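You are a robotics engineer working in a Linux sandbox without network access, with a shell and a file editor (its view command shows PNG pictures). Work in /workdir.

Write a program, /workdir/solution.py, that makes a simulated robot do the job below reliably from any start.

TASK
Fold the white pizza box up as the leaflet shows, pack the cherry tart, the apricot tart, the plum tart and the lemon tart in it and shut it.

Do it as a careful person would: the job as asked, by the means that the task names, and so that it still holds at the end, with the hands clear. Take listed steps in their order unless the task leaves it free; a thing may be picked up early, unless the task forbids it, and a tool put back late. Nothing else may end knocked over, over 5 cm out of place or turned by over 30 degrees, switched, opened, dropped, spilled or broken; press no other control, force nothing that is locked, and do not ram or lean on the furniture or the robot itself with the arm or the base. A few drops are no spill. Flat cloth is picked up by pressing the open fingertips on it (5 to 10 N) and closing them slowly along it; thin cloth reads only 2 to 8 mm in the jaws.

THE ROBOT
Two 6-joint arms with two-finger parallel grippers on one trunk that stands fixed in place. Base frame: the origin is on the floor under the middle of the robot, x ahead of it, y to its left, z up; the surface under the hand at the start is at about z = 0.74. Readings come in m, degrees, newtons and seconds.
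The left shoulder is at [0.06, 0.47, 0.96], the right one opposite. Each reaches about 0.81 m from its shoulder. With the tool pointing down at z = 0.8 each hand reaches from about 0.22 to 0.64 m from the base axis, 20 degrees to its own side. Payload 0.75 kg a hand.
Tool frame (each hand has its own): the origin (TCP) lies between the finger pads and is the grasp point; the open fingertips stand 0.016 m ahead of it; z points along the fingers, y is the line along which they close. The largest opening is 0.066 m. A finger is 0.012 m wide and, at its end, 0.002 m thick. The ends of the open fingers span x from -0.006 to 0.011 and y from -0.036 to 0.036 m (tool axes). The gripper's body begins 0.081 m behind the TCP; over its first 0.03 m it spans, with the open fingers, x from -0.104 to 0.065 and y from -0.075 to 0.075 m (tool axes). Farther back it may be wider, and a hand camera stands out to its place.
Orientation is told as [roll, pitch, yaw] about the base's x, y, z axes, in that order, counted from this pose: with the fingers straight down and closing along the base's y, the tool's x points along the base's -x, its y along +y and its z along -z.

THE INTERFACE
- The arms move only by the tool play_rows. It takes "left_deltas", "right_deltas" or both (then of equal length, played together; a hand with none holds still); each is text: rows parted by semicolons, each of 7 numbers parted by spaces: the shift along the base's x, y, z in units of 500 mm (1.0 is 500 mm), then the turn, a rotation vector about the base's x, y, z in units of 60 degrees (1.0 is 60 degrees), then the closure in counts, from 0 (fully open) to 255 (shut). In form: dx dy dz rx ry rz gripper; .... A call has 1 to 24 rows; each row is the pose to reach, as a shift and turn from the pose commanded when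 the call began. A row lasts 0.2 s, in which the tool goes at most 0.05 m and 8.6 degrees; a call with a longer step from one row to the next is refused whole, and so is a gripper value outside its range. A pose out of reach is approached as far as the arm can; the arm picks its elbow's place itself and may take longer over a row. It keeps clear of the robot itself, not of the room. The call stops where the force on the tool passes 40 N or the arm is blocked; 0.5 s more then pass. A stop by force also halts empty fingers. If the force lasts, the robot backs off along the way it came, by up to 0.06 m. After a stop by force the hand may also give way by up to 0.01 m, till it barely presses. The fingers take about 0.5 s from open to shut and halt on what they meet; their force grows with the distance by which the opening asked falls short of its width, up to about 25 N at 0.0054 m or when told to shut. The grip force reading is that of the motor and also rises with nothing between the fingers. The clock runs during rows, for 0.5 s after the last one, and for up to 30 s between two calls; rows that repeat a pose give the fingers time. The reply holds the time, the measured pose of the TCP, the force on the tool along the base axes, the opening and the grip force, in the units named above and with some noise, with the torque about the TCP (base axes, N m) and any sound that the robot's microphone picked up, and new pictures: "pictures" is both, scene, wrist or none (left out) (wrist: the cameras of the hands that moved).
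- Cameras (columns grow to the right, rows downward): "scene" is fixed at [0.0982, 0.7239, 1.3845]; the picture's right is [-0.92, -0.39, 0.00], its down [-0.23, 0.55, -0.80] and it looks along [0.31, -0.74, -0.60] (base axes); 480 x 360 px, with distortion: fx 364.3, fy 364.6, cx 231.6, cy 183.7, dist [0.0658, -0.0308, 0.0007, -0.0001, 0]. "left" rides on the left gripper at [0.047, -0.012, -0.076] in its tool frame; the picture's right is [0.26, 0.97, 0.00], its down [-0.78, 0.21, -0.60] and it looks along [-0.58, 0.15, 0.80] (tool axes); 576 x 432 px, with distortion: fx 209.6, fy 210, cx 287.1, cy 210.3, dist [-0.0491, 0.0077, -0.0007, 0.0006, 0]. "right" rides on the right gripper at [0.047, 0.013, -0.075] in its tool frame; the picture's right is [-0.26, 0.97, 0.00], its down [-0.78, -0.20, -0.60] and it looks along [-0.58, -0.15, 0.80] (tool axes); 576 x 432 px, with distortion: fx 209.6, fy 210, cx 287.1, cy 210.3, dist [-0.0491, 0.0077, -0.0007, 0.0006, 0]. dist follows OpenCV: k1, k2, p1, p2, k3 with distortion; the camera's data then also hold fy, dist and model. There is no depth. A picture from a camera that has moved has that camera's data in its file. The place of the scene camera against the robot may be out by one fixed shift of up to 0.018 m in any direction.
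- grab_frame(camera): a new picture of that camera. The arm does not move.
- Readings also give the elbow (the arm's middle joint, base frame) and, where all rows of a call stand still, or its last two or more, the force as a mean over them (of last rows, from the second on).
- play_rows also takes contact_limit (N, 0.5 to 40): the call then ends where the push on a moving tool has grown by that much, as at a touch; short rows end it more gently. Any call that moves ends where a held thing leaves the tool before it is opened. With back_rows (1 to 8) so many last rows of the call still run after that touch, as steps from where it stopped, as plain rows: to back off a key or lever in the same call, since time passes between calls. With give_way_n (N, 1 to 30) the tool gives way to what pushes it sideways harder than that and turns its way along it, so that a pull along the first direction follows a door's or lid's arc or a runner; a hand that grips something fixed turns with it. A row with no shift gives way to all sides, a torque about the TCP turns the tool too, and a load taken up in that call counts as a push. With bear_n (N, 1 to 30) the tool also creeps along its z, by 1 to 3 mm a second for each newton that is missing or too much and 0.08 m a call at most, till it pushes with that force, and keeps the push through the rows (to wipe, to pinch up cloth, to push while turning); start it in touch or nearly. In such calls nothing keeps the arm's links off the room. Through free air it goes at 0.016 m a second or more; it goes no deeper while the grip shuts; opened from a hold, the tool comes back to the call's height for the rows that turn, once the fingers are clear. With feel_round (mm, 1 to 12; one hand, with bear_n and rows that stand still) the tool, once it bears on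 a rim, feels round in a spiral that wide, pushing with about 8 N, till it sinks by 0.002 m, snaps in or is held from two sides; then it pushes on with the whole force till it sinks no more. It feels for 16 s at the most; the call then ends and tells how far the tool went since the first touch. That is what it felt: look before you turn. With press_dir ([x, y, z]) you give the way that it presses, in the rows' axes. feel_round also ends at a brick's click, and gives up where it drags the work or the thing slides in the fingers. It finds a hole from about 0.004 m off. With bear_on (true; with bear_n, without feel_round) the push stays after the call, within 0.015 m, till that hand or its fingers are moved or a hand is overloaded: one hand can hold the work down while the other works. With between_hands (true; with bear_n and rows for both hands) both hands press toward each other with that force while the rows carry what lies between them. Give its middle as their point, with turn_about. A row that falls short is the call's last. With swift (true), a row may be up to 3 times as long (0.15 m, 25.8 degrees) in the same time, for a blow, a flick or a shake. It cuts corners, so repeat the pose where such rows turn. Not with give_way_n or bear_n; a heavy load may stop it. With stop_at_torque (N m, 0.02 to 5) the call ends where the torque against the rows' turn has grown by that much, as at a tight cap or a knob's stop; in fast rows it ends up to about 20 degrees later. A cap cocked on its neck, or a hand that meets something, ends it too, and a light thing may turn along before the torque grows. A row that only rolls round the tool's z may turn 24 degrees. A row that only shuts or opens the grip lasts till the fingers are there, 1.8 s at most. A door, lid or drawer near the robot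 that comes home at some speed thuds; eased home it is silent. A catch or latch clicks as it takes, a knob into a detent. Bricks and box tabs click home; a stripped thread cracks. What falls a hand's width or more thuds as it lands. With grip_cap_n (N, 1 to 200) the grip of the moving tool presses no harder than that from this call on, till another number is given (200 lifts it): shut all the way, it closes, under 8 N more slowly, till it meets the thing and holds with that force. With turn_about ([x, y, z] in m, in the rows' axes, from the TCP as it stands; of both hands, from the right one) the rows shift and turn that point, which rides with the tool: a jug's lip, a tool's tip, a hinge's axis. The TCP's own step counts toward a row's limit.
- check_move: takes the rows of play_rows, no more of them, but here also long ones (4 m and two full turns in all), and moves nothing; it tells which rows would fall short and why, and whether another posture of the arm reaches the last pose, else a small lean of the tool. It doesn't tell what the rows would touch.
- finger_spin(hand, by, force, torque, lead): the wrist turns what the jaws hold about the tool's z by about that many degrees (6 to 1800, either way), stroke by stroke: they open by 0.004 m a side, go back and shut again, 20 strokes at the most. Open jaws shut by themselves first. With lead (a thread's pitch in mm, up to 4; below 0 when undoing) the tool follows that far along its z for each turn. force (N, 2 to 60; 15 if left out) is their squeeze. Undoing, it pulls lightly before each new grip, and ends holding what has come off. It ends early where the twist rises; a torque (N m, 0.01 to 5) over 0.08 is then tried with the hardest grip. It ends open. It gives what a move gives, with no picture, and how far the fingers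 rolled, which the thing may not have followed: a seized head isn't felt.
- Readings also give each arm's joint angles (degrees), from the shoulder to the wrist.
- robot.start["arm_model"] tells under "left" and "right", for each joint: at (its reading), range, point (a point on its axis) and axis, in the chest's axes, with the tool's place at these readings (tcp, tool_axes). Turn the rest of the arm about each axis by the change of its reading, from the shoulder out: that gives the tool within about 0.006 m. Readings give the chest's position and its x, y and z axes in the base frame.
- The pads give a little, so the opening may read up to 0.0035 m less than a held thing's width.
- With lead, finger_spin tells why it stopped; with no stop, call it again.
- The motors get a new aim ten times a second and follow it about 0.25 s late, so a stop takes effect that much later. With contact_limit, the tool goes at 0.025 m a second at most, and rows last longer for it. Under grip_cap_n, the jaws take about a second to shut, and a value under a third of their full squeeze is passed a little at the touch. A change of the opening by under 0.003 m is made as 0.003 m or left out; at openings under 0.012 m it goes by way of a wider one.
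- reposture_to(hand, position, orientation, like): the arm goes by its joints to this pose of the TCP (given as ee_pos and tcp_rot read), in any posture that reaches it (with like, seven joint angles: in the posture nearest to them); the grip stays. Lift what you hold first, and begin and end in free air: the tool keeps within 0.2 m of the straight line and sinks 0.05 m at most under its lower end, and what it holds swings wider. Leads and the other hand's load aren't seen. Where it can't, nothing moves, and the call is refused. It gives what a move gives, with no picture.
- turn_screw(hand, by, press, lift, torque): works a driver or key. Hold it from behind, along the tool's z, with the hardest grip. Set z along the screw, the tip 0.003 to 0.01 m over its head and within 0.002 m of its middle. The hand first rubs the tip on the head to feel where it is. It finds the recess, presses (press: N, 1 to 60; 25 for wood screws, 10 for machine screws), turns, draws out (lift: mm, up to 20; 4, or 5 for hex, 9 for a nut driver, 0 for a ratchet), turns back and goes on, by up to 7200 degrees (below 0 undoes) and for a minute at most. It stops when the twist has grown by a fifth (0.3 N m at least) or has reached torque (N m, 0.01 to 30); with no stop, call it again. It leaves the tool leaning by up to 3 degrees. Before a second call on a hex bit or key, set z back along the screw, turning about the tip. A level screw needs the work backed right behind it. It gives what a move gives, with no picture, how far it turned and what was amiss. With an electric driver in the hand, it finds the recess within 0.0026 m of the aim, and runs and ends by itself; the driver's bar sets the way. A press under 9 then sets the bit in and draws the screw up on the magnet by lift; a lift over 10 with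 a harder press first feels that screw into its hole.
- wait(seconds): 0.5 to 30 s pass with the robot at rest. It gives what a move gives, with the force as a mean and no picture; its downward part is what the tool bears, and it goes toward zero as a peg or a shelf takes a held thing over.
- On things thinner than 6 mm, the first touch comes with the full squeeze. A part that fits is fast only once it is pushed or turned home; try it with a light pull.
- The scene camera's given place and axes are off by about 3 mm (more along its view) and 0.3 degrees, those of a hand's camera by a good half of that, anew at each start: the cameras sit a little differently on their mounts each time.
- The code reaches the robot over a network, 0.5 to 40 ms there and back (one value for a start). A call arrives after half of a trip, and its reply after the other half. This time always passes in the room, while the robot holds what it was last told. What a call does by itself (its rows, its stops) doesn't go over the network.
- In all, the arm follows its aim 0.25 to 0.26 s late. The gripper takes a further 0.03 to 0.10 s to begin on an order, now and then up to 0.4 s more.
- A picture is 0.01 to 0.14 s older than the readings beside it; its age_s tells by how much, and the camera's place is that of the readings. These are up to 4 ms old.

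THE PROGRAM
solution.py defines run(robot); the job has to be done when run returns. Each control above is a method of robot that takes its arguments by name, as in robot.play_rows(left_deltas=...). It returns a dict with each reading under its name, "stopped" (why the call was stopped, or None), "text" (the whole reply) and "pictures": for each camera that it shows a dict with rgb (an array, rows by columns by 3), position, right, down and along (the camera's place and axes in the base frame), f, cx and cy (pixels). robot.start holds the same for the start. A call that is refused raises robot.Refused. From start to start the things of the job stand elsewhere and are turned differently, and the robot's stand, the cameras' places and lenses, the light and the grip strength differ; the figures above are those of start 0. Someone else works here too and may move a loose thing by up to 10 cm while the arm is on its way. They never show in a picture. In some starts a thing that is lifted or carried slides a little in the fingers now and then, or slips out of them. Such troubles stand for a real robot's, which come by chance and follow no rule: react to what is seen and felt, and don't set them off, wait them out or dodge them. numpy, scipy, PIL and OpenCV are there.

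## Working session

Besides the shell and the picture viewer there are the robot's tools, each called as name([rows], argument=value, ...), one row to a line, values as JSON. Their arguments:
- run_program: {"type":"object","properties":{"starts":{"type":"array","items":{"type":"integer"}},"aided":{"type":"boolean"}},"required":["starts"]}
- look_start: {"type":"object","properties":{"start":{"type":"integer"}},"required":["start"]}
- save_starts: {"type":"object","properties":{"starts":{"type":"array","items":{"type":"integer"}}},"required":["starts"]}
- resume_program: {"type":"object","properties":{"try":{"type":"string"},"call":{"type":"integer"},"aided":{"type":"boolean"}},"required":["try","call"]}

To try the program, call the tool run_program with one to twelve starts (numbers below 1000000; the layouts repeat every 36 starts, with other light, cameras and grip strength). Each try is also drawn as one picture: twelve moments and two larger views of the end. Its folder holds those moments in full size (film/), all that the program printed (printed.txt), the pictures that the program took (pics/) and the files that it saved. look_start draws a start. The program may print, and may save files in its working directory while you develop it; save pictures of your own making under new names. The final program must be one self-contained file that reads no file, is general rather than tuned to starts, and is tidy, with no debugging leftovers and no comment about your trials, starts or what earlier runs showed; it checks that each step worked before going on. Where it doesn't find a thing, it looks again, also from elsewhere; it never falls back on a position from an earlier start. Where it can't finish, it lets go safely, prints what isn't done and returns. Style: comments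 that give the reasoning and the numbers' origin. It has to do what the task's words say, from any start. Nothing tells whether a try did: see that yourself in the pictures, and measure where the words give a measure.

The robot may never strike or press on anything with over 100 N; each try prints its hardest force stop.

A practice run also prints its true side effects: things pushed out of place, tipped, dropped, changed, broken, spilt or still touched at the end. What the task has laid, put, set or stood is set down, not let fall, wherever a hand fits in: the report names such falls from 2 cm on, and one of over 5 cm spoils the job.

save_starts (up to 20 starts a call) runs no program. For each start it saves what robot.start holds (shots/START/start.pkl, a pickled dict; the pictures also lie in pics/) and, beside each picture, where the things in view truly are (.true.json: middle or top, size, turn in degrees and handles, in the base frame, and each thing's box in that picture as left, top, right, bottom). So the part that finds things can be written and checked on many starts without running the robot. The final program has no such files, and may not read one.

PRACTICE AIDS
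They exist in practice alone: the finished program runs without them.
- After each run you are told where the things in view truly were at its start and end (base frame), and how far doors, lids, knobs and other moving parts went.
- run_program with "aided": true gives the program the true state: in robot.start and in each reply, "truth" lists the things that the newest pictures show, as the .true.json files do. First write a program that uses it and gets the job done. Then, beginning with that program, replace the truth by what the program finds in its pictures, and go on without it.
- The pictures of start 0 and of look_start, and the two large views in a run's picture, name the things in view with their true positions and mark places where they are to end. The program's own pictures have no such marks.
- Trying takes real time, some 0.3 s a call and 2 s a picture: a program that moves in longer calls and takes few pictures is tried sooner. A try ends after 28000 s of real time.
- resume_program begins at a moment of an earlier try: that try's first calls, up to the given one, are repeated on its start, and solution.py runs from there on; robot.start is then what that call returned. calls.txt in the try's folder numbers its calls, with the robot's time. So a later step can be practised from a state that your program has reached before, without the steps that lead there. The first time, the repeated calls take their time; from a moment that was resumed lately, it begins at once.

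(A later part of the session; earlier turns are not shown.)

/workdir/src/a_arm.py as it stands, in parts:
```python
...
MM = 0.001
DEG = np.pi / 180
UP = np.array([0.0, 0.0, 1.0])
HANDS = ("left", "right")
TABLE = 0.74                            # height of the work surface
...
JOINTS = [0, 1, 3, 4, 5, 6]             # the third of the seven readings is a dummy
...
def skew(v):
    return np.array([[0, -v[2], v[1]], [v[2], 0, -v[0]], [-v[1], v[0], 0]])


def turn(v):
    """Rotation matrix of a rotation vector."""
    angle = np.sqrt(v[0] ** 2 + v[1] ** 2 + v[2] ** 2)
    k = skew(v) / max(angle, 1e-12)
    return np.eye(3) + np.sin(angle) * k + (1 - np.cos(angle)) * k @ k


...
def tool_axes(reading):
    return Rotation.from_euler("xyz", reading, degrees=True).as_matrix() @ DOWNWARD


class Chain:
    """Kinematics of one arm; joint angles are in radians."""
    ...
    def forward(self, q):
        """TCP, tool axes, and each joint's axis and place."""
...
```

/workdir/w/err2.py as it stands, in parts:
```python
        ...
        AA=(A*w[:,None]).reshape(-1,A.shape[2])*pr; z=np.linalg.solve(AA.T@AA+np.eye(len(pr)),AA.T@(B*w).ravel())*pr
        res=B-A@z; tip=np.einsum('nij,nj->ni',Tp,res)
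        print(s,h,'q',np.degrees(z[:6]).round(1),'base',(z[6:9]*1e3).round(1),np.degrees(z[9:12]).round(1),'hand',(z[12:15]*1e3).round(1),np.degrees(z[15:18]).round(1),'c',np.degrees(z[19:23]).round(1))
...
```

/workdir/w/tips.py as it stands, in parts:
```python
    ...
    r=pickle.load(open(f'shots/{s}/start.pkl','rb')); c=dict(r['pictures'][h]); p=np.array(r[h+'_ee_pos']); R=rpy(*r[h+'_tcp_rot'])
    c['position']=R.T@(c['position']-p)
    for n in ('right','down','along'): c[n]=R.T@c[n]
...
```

View /workdir/w/b.png

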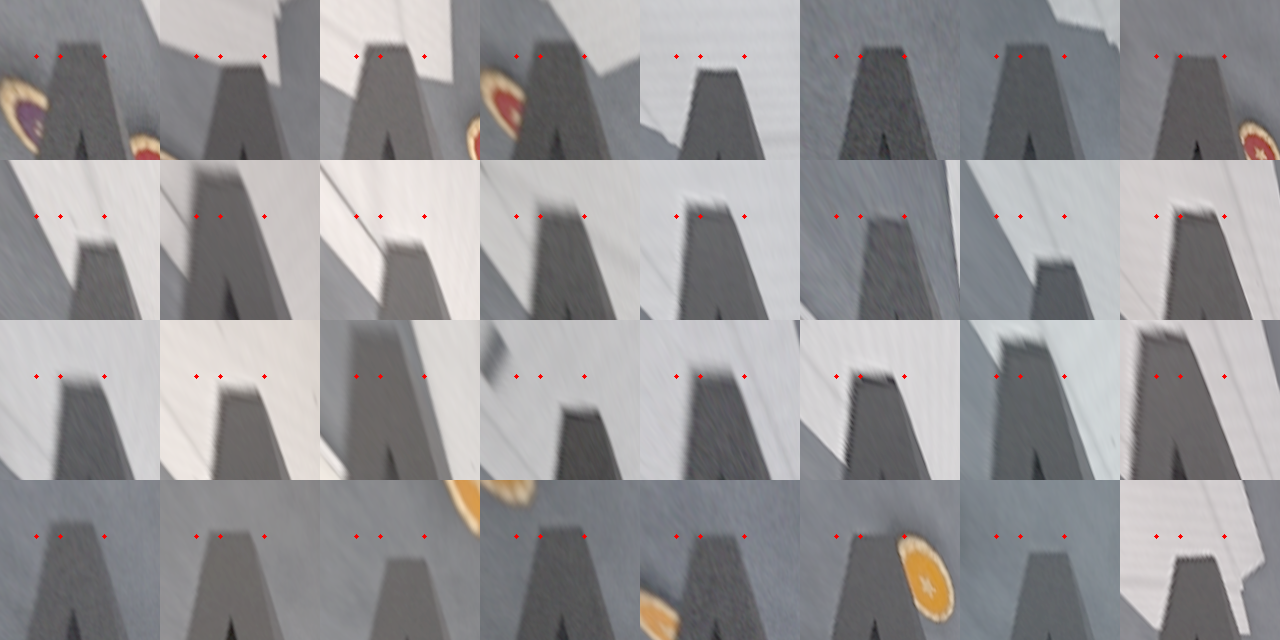

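```bash
cd /workdir
cat >> src/a_arm.py <<'E'


TIP = np.array([4.5, 0.0, 16.0]) * MM   # middle of the fingertips in the tool frame
FULL_WIDTH = 0.066

# What is learnt about each arm from the pictures, with the spread expected beforehand:
# joint zero errors, shift and turn of its foot, shift and turn of its camera on the hand,
# and flex of the joints under the hand's weight (per metre of lever).
ZERO, FOOT_SHIFT, FOOT_TURN = slice(0, 6), slice(6, 9), slice(9, 12)
EYE_SHIFT, EYE_TURN, FLEX = slice(12, 15), slice(15, 18), slice(18, 24)
ARM_SPREAD = np.r_[np.array([1, 1, 1, 2.5, 2, 3.5]) * DEG, [5 * MM] * 3, [0.5 * DEG] * 3,
                   [1.8 * MM] * 3, [0.2 * DEG] * 3, np.array([0.01, 2, 2, 8, 5, 0.01]) * DEG]


def levers(p, R, axes, points):
    """Lever of the hand's weight (0.12 m behind the TCP) about each joint."""
    return np.einsum("ij,ij->i", np.cross(p - 0.12 * R[:, 2] - points, -UP), axes)


class Arm:
    """One arm: its readings, and the map between them and the true pose of the hand."""

    def __init__(self, name, start, errors):
        self.name = name
        self.chain = Chain(start["arm_model"][name], start["chest position"])
        self.errors = errors            # view into the estimator's state
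        self.read(start)
        self.goal = self.q.copy()       # joint angles last aimed at
        self.sent = self.chain.forward(self.q)[:2]      # pose last commanded
        self.way = np.zeros(6)          # direction in which each joint last turned
        self.trim = np.zeros((2, 6))    # learnt extra lead per direction and joint
        self.opening = self.width       # opening last asked for

    def read(self, reply):
        self.reading = np.array(reply[self.name + "_ee_pos"]), tool_axes(reply[self.name + "_tcp_rot"])
        near = np.radians(reply[self.name + "_joint angles"])[JOINTS]
        self.q = self.chain.inverse(*self.reading, near)[0]
        self.width = reply[self.name + "_width"]

    def true_pose(self, q, slack=0.0):
        """Like Chain.forward, with the learnt errors applied."""
        e, foot = self.errors, self.chain.point[0]
        p, R, axes, points = self.chain.forward(q + e[ZERO] + slack + e[FLEX] * levers(*self.chain.forward(q)))
        T = turn(e[FOOT_TURN])
        shift = foot + e[FOOT_SHIFT]
        return T @ (p - foot) + shift, T @ R, axes @ T.T, (points - foot) @ T.T + shift

    def tip_pose(self, q=None):
        p, R = self.true_pose(self.q if q is None else q)[:2]
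        return p + R @ TIP, R

    def joints_for(self, tip, R, near):
        """Readings at which the fingertips truly are at this pose, and the miss (m)."""
        e, foot = self.errors, self.chain.point[0]
        T = turn(e[FOOT_TURN]).T
        q, miss = self.chain.inverse(T @ (tip - R @ TIP - foot - e[FOOT_SHIFT]) + foot, T @ R, near + e[ZERO])
        return q - e[ZERO] - e[FLEX] * levers(*self.chain.forward(q - e[ZERO])), miss

    def lead(self, q, way):
        """How far the command must lie beyond q for the joints to arrive at q.

        A soft joint sags under the hand's weight and trails by its friction, which at the
        shoulder grows with the load. The figures are measured, in degrees.
        """
        lever = levers(*self.chain.forward(q))
        sag = np.array([0, 3.05, 1.1, 6, 2, 0]) * lever
        friction = np.array([0.18, 0.5 + 1.4 * abs(lever[1]), 0.45, 0.2, 0.2, 0.2])
        trim = self.trim.mean(0) + way * (self.trim[1] - self.trim[0]) / 2
        return (way * friction - sag) * DEG + trim
E
cat > src/b_box.py <<'E'


# ---------------------------------------------------------------------------------------------
# The box. Its frame lies in the middle of the floor, half way through the card, with y toward
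# the lid. All figures are millimetres measured on the flat blank; "+" and "-" name the two
# halves along x.

CARD = 2.8 * MM
SIDES = (-1, 1)


def strip(half, y0, y1):
    return [(-half, y0), (half, y0), (half, y1), (-half, y1)]


def make_panels():
    """name -> (parent, point on the hinge, hinge axis, convex outline)."""
    panels = {
        "floor": (None, (0, 0), (1, 0), strip(91.5, -96.6, 96.6)),
        "front": ("floor", (0, -96.6), (-1, 0), strip(91.5, -144.6, -96.6)),
        "top": ("front", (0, -144.6), (-1, 0), strip(88.5, -151.4, -144.6)),
        "inner": ("top", (0, -151.4), (-1, 0), [(-87, -199), (87, -199), (88.4, -151.4), (-88.4, -151.4)]),
        "back": ("floor", (0, 96.6), (1, 0), strip(91.5, 96.6, 144.6)),
        "lid": ("back", (0, 144.6), (1, 0), strip(86.9, 144.6, 327.4)),
        "flap": ("lid", (0, 327.4), (1, 0), [(-82, 327.4), (82, 327.4), (72, 367), (-72, 367)]),
    }
    for s in SIDES:
        def mirrored(points):
            return [(s * x, y) for x, y in points][::s]
        side = named("side", s)
        panels[side] = ("floor", (s * 91.5, 0), (0, -s), mirrored(
            [(91.5, -93.2), (139.5, -93.2), (139.5, 93.2), (91.5, 93.2)]))
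        panels[named("front ear", s)] = (side, (0, -93.2), (-1, 0), mirrored(
            [(94, -154), (129.5, -154), (137.8, -132), (137.8, -93.2), (94, -93.2)]))
        panels[named("back ear", s)] = (side, (0, 93.2), (1, 0), mirrored(
            [(94, 93.2), (138, 93.2), (138, 127), (128.6, 147.2), (94, 147.2)]))
        panels[named("wing", s)] = ("lid", (s * 86.9, 0), (0, -s), mirrored(
            [(86.9, 149), (99, 153), (112, 166.5), (127, 193.5), (127, 304.3), (86.9, 321)]))
    return {name: (parent, np.r_[point, 0] * MM, np.r_[axis, 0.0], np.array(outline) * MM)
            for name, (parent, point, axis, outline) in panels.items()}


def named(part, s):
    return part + ("+" if s > 0 else "-")


PANELS = make_panels()
NAMES = list(PANELS)


def lineage(name):
    return [] if name == "floor" else lineage(PANELS[name][0]) + [name]


def panel_frames(R, origin, angles):
    """name -> (R, t) that carries a point of the flat blank to its place; angles by NAMES."""
    frames = {"floor": (R, origin)}
    for name, angle in zip(NAMES[1:], angles[1:]):
        parent, point, axis, _ = PANELS[name]
        Rp, tp = frames[parent]
        Rc = Rp @ turn(axis * angle)
        frames[name] = Rc, tp + Rp @ point - Rc @ point
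    return frames


def outline_edges(outline):
    """Start, direction, outward normal and length of each edge of an anticlockwise outline."""
    step = np.roll(outline, -1, 0) - outline
    length = np.linalg.norm(step, axis=1)
    along = step / length[:, None]
    return outline, along, along[:, ::-1] * [1, -1], length


EDGES = {name: outline_edges(PANELS[name][3]) for name in NAMES}


def on_hinge(name, point):
    _, origin, axis, _ = PANELS[name]
    return name != "floor" and abs(np.cross(axis, np.r_[point, 0] - origin)[2]) < 0.1 * MM


def make_marks():
    """Points along the lines that show in a picture: (panel, point, outward normal, kind)."""
    marks = []
    for k, name in enumerate(NAMES[1:], 1):
        children = [c for c in NAMES if PANELS[c][0] == name]
        for start, along, out, length in zip(*EDGES[name]):
            middle = start + along * length / 2
            if length < 15 * MM or any(on_hinge(c, middle) for c in children):
                continue
            kind = HINGE if on_hinge(name, middle) else CUT
            for t in np.linspace(4 * MM, length - 4 * MM, max(2, int(length / (5.5 * MM)))):
                point = start + along * t
                if name == "inner" and out[1] < -0.9:       # two tabs stand out by 3 mm
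                    if min(abs(abs(point[0]) - x * MM) for x in (33.5, 67.5)) < 3 * MM:
                        continue
                    point = point + out * 3 * MM * (33.5 * MM < abs(point[0]) < 67.5 * MM)
                marks.append((k, *point, 0, *out, 0, kind))
    for x in np.arange(38, 66, 4.5):                        # the two slots in the floor
        marks += [(0, s * x * MM, -89.8 * MM, 0, 0, 1, 0, SLOT) for s in SIDES]
    marks = np.array(marks)
    return marks[:, 0].astype(int), marks[:, 1:4], marks[:, 4:7], marks[:, 7].astype(int)


CUT, HINGE, SLOT = range(3)
MARK_PANEL, MARK_POINT, MARK_OUT, MARK_KIND = make_marks()
MOVED_BY = np.array([[hinge in lineage(name) for hinge in NAMES] for name in NAMES])


def first_hit(frames, eye, points):
    """Panel that the ray from eye through each point meets first (-1: none), and how far off."""
    rays = points - eye
    rays = rays / np.linalg.norm(rays, axis=1)[:, None]
    which, reach = np.full(len(rays), -1), np.full(len(rays), np.inf)
    for k, name in enumerate(NAMES):
        R, t = frames[name]
        origin, local = R.T @ (eye - t), rays @ R
        far = -origin[2] / np.where(np.abs(local[:, 2]) < 1e-6, 1e-6, local[:, 2])
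        start, _, out, _ = EDGES[name]
        outside = ((origin[:2] + far[:, None] * local[:, :2]) @ out.T - (start * out).sum(1)).max(1)
        hit = (far > 0) & (far < reach) & (outside < 0)
        which[hit], reach[hit] = k, far[hit]
    return which, reach
E
cat > src/c_see.py <<'E'


# ---------------------------------------------------------------------------------------------
# Seeing. One Kalman filter holds the errors of both arms and of the scene camera, the place of
# the box and the angle of each fold. Every picture corrects it by the card's edges.

def block(xs, ys, zs):
    return np.array([(x, y, z) for x in xs for y in ys for z in zs]) * MM


def finger_corners(width, s):
    """Corners of a finger in the tool frame: a wedge that thickens toward its root."""
    w = width / 2 / MM
    levels = [((-0.5, 9.5), (0, 2.5), 16), ((-12, 25), (2, 21), -36), ((-17, 32), (3, 25), -49), ((-19, 27), (4, 26), -68)]
    return np.vstack([block(xs, [s * (w + y) for y in ys], [z]) for xs, ys, z in levels])


def arm_solids(arm):
    """Corner points of convex solids that cover an arm: fingers first."""
    p, R, _, points = arm.true_pose(arm.q)
    hand = [finger_corners(arm.width, s) for s in SIDES] + [
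        block((-35, 35), (-70, 70), (-70, -125)), block((-110, 65), (-25, 25), (-75, -135)),
        block((-35, 35), (-35, 35), (-125, -225))]
    cube = block((-45, 45), (-45, 45), (-45, 45))
    links = [np.vstack([points[a] + cube, points[b] + cube]) for a, b in ((0, 1), (1, 2), (2, 4))]
    return [solid @ R.T + p for solid in hand] + links


class View:
    """One picture with its lens; the camera's pose comes from the filter."""

    def __init__(self, name, picture, arm=None):
        self.name, self.picture, self.arm = name, picture, arm
        self.rgb = picture["rgb"]
        self.shade = np.log(cv2.GaussianBlur(self.rgb.mean(2).astype(np.float32), (0, 0), 0.7) + 12)
        self.focal = np.array([picture["f"], picture.get("fy", picture["f"])])
        self.centre = np.array([picture["cx"], picture["cy"]])
        self.dist = np.array(picture.get("dist", np.zeros(5)), float)
        axes = Rotation.from_matrix(np.column_stack([picture[k] for k in ("right", "down", "along")])).as_matrix()
        self.told = np.array(picture["position"], float), axes
        self.eye, self.axes = self.told
        self.slack = np.zeros(6)        # play in the joints, for this picture alone
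        if arm:
            self.q, (p, R) = arm.q.copy(), arm.reading
            self.mount = R.T @ (self.eye - p), R.T @ axes

    def project(self, points):
        """Pixels of points, and whether each lies before the camera and in the picture."""
        local = (points - self.eye) @ self.axes
        xy = local[:, :2] / np.maximum(local[:, 2:], 0.004)
        r2 = (xy ** 2).sum(1, keepdims=True)
        k1, k2, p1, p2, k3 = self.dist
        r = np.minimum(r2, 3.5 if self.arm else 1.0)    # the lens model holds only so far out
        cross = 2 * xy[:, :1] * xy[:, 1:]
        tangential = (r2 == r) * (cross * [p1, p2] + (r + 2 * xy ** 2) * [p2, p1])
        pixels = (xy * (1 + r * (k1 + r * (k2 + r * k3))) + tangential) * self.focal + self.centre
        inside = (pixels > 3).all(1) & (pixels < np.array(self.shade.shape[::-1]) - 4).all(1)
        return pixels, inside & (local[:, 2] > 0.02)

    def rays(self, pixels):
        K = np.array([[self.focal[0], 0, self.centre[0]], [0, self.focal[1], self.centre[1]], [0, 0, 1]])
        xy = cv2.undistortPointsIter(np.array(pixels, float).reshape(-1, 1, 2), K, self.dist,
                                     None, None, (cv2.TERM_CRITERIA_COUNT, 20, 0)).reshape(-1, 2)
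        return np.column_stack([xy, np.ones(len(xy))]) @ self.axes.T

    def on_level(self, pixels, z):
        rays = self.rays(pixels)
        return self.eye + rays * ((z - self.eye[2]) / np.minimum(rays[:, 2], -1e-3))[:, None]

    def hide(self, solids):
        """Mark the pixels behind these solids as unusable."""
        mask = np.zeros(self.shade.shape, np.uint8)
        for corners in solids:
            depth = (corners - self.eye) @ self.axes[:, 2] - 0.005
            a, b = np.nonzero((depth[:, None] > 0) & (depth[None] <= 0))
            cuts = corners[a] + (corners[b] - corners[a]) * (depth[a] / (depth[a] - depth[b]))[:, None]
            front = np.vstack([corners[depth > 0], cuts])
            if len(front) > 2:
                # straight edges bend in the lens, so points between the corners count too
                between = np.vstack([(front[:, None] * t + front[None] * (1 - t)).reshape(-1, 3) for t in (0.25, 0.5)])
                pixels = np.clip(self.project(between)[0], -20000, 20000)
                cv2.fillConvexPoly(mask, cv2.convexHull(pixels.astype(np.int32)), 1)
        if self.arm:
            mask[int(0.8 * len(mask)):] = 1             # the finger rail
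        self.hidden = cv2.dilate(mask, np.ones((11, 11) if self.arm else (5, 5), np.uint8))

    def across(self, points, along):
        """Pixels, image normals, and pixels per metre across lines through these points."""
        pixels, seen = self.project(points)
        slopes = np.stack([(self.project(points + 1e-4 * e)[0] - pixels) / 1e-4 for e in np.eye(3)], 2)
        tangent = np.einsum("nij,nj->ni", slopes, along)
        normal = tangent[:, ::-1] * [1, -1] / (np.linalg.norm(tangent, axis=1)[:, None] + 1e-9)
        return pixels, seen, normal, np.einsum("ni,nij->nj", normal, slopes), np.linalg.norm(tangent, axis=1)

    def profiles(self, pixels, normal, half):
        """Brightness (log) across lines in half-pixel steps, and where it may be used."""
        steps = np.arange(-half, half + 0.1, 0.5)
        rows, cols = (pixels[:, i:i + 1] + normal[:, i:i + 1] * steps for i in (1, 0))
        shade = sum(map_coordinates(self.shade, [rows + d * normal[:, :1], cols - d * normal[:, 1:]],
                                    order=1, mode="nearest") for d in (-2, 0, 2)) / 3
        return steps, shade, map_coordinates(self.hidden, [rows, cols], order=0, cval=1) == 0


def peak(steps, score, strength):
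    """Place of each row's highest score, refined on the parabola through its strength."""
    k = np.clip(score.argmax(1), 1, len(steps) - 2)
    a, b, c = (strength[np.arange(len(k)), k + d] for d in (-1, 0, 1))
    bend = np.minimum(a - 2 * b + c, -1e-9)
    found = (score[np.arange(len(k)), k] > 0) & (b >= a) & (b >= c)
    return steps[k] + np.clip(0.25 * (a - c) / bend, -0.25, 0.25), b, found


ARM_STATE = {"left": slice(0, 24), "right": slice(24, 48)}
SCENE, PLACE, TILT, FOLDS = slice(48, 54), slice(54, 57), slice(57, 60), slice(60, 60 + len(NAMES))
SIZE = FOLDS.stop
YAW = TILT.start + 2


class World:
    def __init__(self, start):
        self.x = np.zeros(SIZE)
        self.x[PLACE.start + 2] = TABLE + CARD / 2
        self.P = np.diag(np.r_[ARM_SPREAD, ARM_SPREAD, [10 * MM] * 3, [0.3 * DEG] * 3, 0.02, 0.02, 0.3 * MM,
                               0.05 * DEG, 0.05 * DEG, 3 * DEG, [0.2 * DEG] * len(NAMES)] ** 2)
        self.arms = {hand: Arm(hand, start, self.x[ARM_STATE[hand]]) for hand in HANDS}

    # ---- the box as now believed

    def box_axes(self):
        return turn(np.r_[self.x[TILT][:2], 0]) @ turn(UP * self.x[YAW])

    def at(self, x, y, z=0.0):
        """Base-frame point for millimetres in the box's frame, z counted from the table."""
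        return np.r_[self.x[PLACE][:2], TABLE] + self.towards(x, y, z) * MM

    def towards(self, x, y, z=0.0):
        return turn(UP * self.x[YAW]) @ np.array([x, y, z], float)

    def local(self, point):
        return turn(UP * self.x[YAW]).T @ (point - self.at(0, 0)) / MM

    def angle(self, name):
        return self.x[FOLDS][NAMES.index(name)] / DEG

    def doubt(self, name):
        k = FOLDS.start + NAMES.index(name)
        return np.sqrt(self.P[k, k]) / DEG

    def frames(self, **angles):
        folds = self.x[FOLDS].copy()
        for name, angle in angles.items():
            folds[NAMES.index(name)] = angle * DEG
        return panel_frames(self.box_axes(), self.x[PLACE], folds)

    def reset(self, k, value, spread):
        self.x[k] = value
        self.P[k, :] = self.P[:, k] = 0
        self.P[k, k] = spread ** 2

    def expect(self, name, angle, spread):
        self.reset(FOLDS.start + NAMES.index(name), angle * DEG, spread * DEG)

    def loosen(self, shift, yaw, fold=0.0):
        """Allow for the box having slid (mm, degrees) and for its raised folds having crept."""
        for k, spread in ((PLACE.start, shift * MM), (PLACE.start + 1, shift * MM), (YAW, yaw * DEG)):
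            self.P[k, k] += spread ** 2
        for k in range(FOLDS.start, SIZE):
            self.P[k, k] += (fold * DEG) ** 2 * (abs(self.x[k]) > 3 * DEG)

    # ---- cameras

    def view(self, name, picture):
        view = View(name, picture, self.arms.get(name))
        self.aim(view)
        solids = {hand: arm_solids(arm) for hand, arm in self.arms.items()}
        view.hide([s for hand in HANDS for s in (solids[hand][:2] + solids[hand][5:7] if hand == name else solids[hand])])
        return view

    def aim(self, view):
        """Set the view's true pose; return how its shift and turn follow the state and the slack."""
        by_state, by_slack = np.zeros((6, SIZE)), np.zeros((6, 6))
        if view.arm is None:
            view.eye, view.axes = view.told[0] + self.x[SCENE][:3], turn(self.x[SCENE][3:]) @ view.told[1]
            by_state[:, SCENE] = np.eye(6)
            return by_state, by_slack
        arm, e = view.arm, view.arm.errors
        p, R, axes, points = arm.true_pose(view.q, view.slack)
        view.eye, view.axes = p + R @ (view.mount[0] + e[EYE_SHIFT]), R @ turn(e[EYE_TURN]) @ view.mount[1]
        by_slack = np.vstack([np.cross(axes, view.eye - points).T, axes.T])
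        J = by_state[:, ARM_STATE[arm.name]]
        J[:, ZERO], J[:, FLEX] = by_slack, by_slack * levers(p, R, axes, points)
        J[:3, FOOT_SHIFT], J[:3, EYE_SHIFT], J[3:, EYE_TURN] = np.eye(3), R, R
        J[:, FOOT_TURN] = np.vstack([-skew(view.eye - points[0]), np.eye(3)])
        return by_state, by_slack

    # ---- measuring

    def marks_in(self, view, frames, chosen=slice(None)):
        """The marks that this view should show, and what each should look like."""
        panel, kind = MARK_PANEL[chosen], MARK_KIND[chosen]
        Rs, ts = (np.array([frames[name][i] for name in NAMES]) for i in (0, 1))
        R = Rs[panel]
        points = np.einsum("nij,nj->ni", R, MARK_POINT[chosen]) + ts[panel]
        out, face = np.einsum("nij,nj->ni", R, MARK_OUT[chosen]), R[:, :, 2]
        _, seen, normal, slope, stretch = view.across(points, np.cross(face, out))
        scale = np.linalg.norm(slope, axis=1) + 1e-9
        facing = (slope * out).sum(1) / scale
        normal, slope = (v * np.where(facing < 0, -1, 1)[:, None] for v in (normal, slope))
        distance = np.linalg.norm(points - view.eye, axis=1)
        seen &= (np.abs(facing) > 0.08) & (first_hit(frames, view.eye, points)[1] > distance - 4 * MM)
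        # the outline of thick card is the edge of whichever face lies farther out in the picture
        rim = points + face * (np.sign((slope * face).sum(1)) * CARD / 2)[:, None]
        beyond = slope / scale[:, None] ** 2
        behind = first_hit(frames, view.eye, rim + 1.5 * beyond)[0]
        clear = (behind < 0) & (first_hit(frames, view.eye, rim + 5 * beyond)[0] < 0)
        level = (behind >= 0) & (np.abs((Rs[behind, :, 2] * face).sum(1)) > 0.97)
        line = (kind == SLOT) | (kind == HINGE) & level
        step = (behind >= 0) & ~level & ~line
        nearer = points + face * (np.sign(((view.eye - points) * face).sum(1)) * CARD / 2)[:, None]
        points = np.where((line | step & (kind == HINGE))[:, None], nearer, rim)
        pixels = view.project(points)[0]
        # marks that crowd in the picture repeat one another
        weight = np.minimum(1.0, stretch * 5.5 * MM / 7)
        keep = seen & (clear & ~line | line | step)
        marks = dict(panel=panel, kind=kind, points=points, pixels=pixels, normal=normal, slope=slope,
                     clear=clear & ~line, line=line, weight=weight)
        return {key: value[keep] for key, value in marks.items()}

    def strengths(self, view, marks, half):
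        """How much each place across the marks looks as it should; 1 is the least that counts."""
        steps, shade, usable = view.profiles(marks["pixels"], marks["normal"], half + 4)
        fall = -2 * gaussian_filter1d(shade, 1.5, axis=1, order=1)
        dip = gaussian_filter1d(shade - shade.mean(1, keepdims=True), 5, axis=1, order=2, truncate=5) * 25
        slot, clear, line = (m[:, None] for m in (marks["kind"] == SLOT, marks["clear"], marks["line"]))
        # card is over twice as bright as the table; folds and creases differ by a few per cent
        strength = np.where(clear, fall / 0.06, np.where(line, dip / np.where(slot, 0.05, 0.008), np.abs(fall) / 0.012))
        strength[~clear & ~slot & (np.abs(gaussian_filter1d(np.abs(fall), 4, axis=1)) > 0.07)] = 0
        return steps[8:-8], strength[:, 8:-8] * usable[:, 8:-8], usable[:, 8:-8]

    def jacobian(self, view, frames, marks):
        """Change of each mark's place across its line with the state and the view's slack."""
        points, slope = marks["points"], marks["slope"]
        by_state, by_slack = self.aim(view)
        by_camera = -np.hstack([slope, np.cross(points - view.eye, slope)])
        H = by_camera @ by_state
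        H[:, PLACE], H[:, TILT] = slope, np.cross(points - self.x[PLACE], slope)
        for k, name in enumerate(NAMES[1:], 1):
            (R, t), (_, point, axis, _) = frames[name], PANELS[name]
            H[:, FOLDS.start + k] = MOVED_BY[marks["panel"], k] * (np.cross(points - R @ point - t, slope) @ (R @ axis))
        return H, by_camera @ by_slack

    def update(self, views, play=0.3):
        """Fit the state to the views; play is the joints' expected slack in degrees.

        Returns the share of the card's outline against the table that was found in place.
        """
        n = SIZE + 6 * len(views)
        prior = np.zeros((n, n))
        prior[:SIZE, :SIZE], prior[SIZE:, SIZE:] = self.P, np.eye(n - SIZE) * (play * DEG) ** 2
        start, inverse = np.r_[self.x, np.zeros(n - SIZE)], np.linalg.inv(prior)
        state, settled = start.copy(), 0
        # the search band starts as wide as the doubt and narrows to the sharpness of an edge
        for narrow in (1, 0.8, 0.6, 0.45, 0.3, 0.2, 0.12, 0.06, 0, 0):
            frames, information, pull, tally = self.frames(), inverse.copy(), inverse @ (start - state), np.zeros(2)
            for i, view in enumerate(views):
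                self.aim(view)
                marks = self.marks_in(view, frames)
                if not len(marks["panel"]):
                    continue
                H = np.zeros((len(marks["panel"]), n))
                H[:, :SIZE], H[:, SIZE + 6 * i:SIZE + 6 * i + 6] = self.jacobian(view, frames, marks)
                band = 1.2 + narrow * np.minimum(np.sqrt(((H @ prior) * H).sum(1)), 16)
                steps, strength, usable = self.strengths(view, marks, np.ceil(2.5 * band.max()))
                near = np.exp(-0.5 * (steps / (1.5 * band[:, None])) ** 2) * (np.abs(steps) < 2.5 * band[:, None])
                offset, found, ok = peak(steps, np.sqrt(np.maximum(strength, 0)) * (strength > 1) * near, strength)
                sure = marks["clear"] | (marks["kind"] == SLOT)
                ok &= sure | (band < 4)                 # faint lines are mistaken from afar
                noise = np.where(sure, 1.0, 2.5) * np.maximum(1, band / 2)
                weight = ok * marks["weight"] / noise ** 2 / (1 + (offset / band) ** 2) ** 2
                information += (H * weight[:, None]).T @ H
                pull += H.T @ (weight * offset)
                counted = marks["clear"] * usable[:, len(steps) // 2] * marks["weight"]
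                tally += (counted * ok * (np.abs(offset) < 1.5)).sum(), counted.sum()
            state += np.linalg.solve(information, pull)
            self.x[:] = state[:SIZE]
            for i, view in enumerate(views):
                view.slack = state[SIZE + 6 * i:SIZE + 6 * i + 6].copy()
        self.P = np.linalg.inv(information)[:SIZE, :SIZE]
        for view in views:
            self.aim(view)
        return tally[0] / max(tally[1], 10)
E
cat > w/dbgview.py <<'E'
def overlay(W,view,scale=1.0):
    im=(255*(view.rgb[:,:,::-1]/255.)**0.75).astype(np.uint8); im[view.hidden>0]=im[view.hidden>0]*0.8+np.array([40,0,0])
    k=scale*576/im.shape[1]; im=cv2.resize(im,None,fx=k,fy=k,interpolation=cv2.INTER_CUBIC)
    m=W.marks_in(view,W.frames())
    for p,c,l in zip(m['pixels'],m['clear'],m['line']):
        if not view.hidden[int(np.clip(p[1],0,view.hidden.shape[0]-1)),int(np.clip(p[0],0,view.hidden.shape[1]-1))]:
            cv2.circle(im,tuple(int(v) for v in ((p+.5)*k-.5)*4),4,(0,0,255) if c else (255,0,0) if l else (0,160,0),-1,cv2.LINE_AA,2)
    return im
def sheet(ims,cols,out):
    ims=list(ims)
    while len(ims)%cols: ims.append(ims[0]*0)
    cv2.imwrite(out,np.vstack([np.hstack(ims[i:i+cols]) for i in range(0,len(ims),cols)]))
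E
cat > w/t1.py <<'E'
import pickle,time
for f in ('src/a_arm.py','src/b_box.py','src/c_see.py','w/dbgview.py'): exec(open(f).read())
np.set_printoptions(precision=1,suppress=True,linewidth=200)
ims=[]
for s in (0,14,18):
    D=pickle.load(open(f'runs/005_start{s}/log.pkl','rb')); S=D['start']; b=[t for t in S['truth'] if t['name']=='white pizza box'][0]
    W=World(S); W.x[PLACE][:2]=np.array(b['centre'][:2])+[0.01,-0.01]; W.x[YAW]=(b['yaw']+2)*DEG
    t=time.time(); vs=[W.view(n,S['pictures'][n]) for n in ('scene','left','right')]; q=W.update(vs); print(s,q,time.time()-t)
    if s==0: ims+=[overlay(W,v) for v in vs]
    out=[]
    for k,e in enumerate(D['log']):
        for a in W.arms.values(): a.read(e['rep'])
        for n,c in (e['rep'].get('pictures') or {}).items():
            v=W.view(n,c); t0=W.arms[n].tip_pose()[0]; q=W.update([v]); p,R,_,_=W.arms[n].true_pose(v.q,v.slack); out.append('%.2f:%.1f'%(q,np.linalg.norm(p+R@TIP-t0)*1e3))
            if s==0 and k in (2,15,25): ims.append(overlay(W,v))
    print(' '.join(out)); print((W.x[PLACE]-b['centre'])*1e3,W.x[YAW]/DEG-b['yaw'],W.x[FOLDS]/DEG)
sheet(ims,3,'w/b.png')
E
python3 w/t1.py
```

```text
0 0.7847647109835596 0.3202083110809326
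0.77:10.9 0.79:3.3 0.90:6.0 0.69:2.0 0.83:2.1 0.77:0.3 0.87:0.9 0.54:1.2 0.77:4.0 0.85:1.1 0.91:0.9 0.72:2.8 0.81:1.4 0.62:1.0 0.60:1.7 0.51:1.4 0.41:1.2 0.39:1.4 0.37:1.4 0.95:4.0 0.61:1.4 0.08:4.1 0.83:0.5 0.58:5.2 0.48:0.8 0.80:1.6 0.78:0.6 0.83:1.2 0.84:1.9 0.06:1.4 0.69:4.2 0.69:0.5 0.56:0.6 0.92:0.8 0.90:0.8 0.85:0.8 0.89:0.6 0.80:0.4
[0.6 1.8 0.4] 0.5717586528832435 [ 0.  -0.2 -0.1 -0.1 -0.  -0.1 -0.1  0.   0.  -0.   0.  -0.  -0.  -0.   0.1]
14 0.8682461856350625 0.3119034767150879
0.80:6.1 0.84:1.3 0.87:3.0 0.87:1.2 0.81:1.2 0.95:0.6 0.84:1.2 0.92:0.6 0.82:2.2 0.92:1.1 0.92:0.3 0.81:1.6 0.85:0.4 0.83:0.5 0.88:0.9 0.86:0.8 0.85:0.7 0.86:0.5 0.86:0.5 0.84:3.6 0.64:2.0 0.72:0.3 0.92:0.5 0.65:1.7 0.63:0.4 0.74:0.4 0.81:0.6 0.63:0.4 0.61:0.3 0.58:0.7 0.69:0.7 0.74:0.4 0.71:0.6 0.76:0.5 0.75:0.6 0.73:0.6 0.80:0.8 0.82:0.5
[5.2 1.5 0.4] 0.3535545499674946 [ 0.  -0.1 -0.1 -0.1 -0.  -0.  -0.  -0.1  0.   0.   0.  -0.  -0.  -0.   0.1]
18 0.8659932565878671 0.32550978660583496
0.85:1.6 0.82:2.1 0.89:1.2 0.78:1.4 0.77:0.7 0.85:0.1 0.82:0.7 0.78:0.6 0.71:0.3 0.80:0.9 0.79:0.8 0.80:0.3 0.83:0.7 0.77:0.5 0.49:0.6 0.80:0.6 0.59:0.6 0.69:0.2 0.63:0.4 0.68:0.9 0.87:1.3 0.70:7.5 0.71:1.1 0.85:2.6 0.62:2.0 0.68:1.6 0.75:0.3 0.91:0.9 0.75:2.0 0.09:1.3 0.93:1.6 0.92:1.5 0.83:0.8 0.63:1.1 0.64:1.1 0.73:0.7 0.79:0.9 0.62:0.8
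[-0.5  0.2  0.4] 0.15760536206611542 [ 0.  -0.1 -0.1 -0.1 -0.1 -0.1 -0.1  0.  -0.1  0.   0.1  0.   0.  -0.1  0.1]
```

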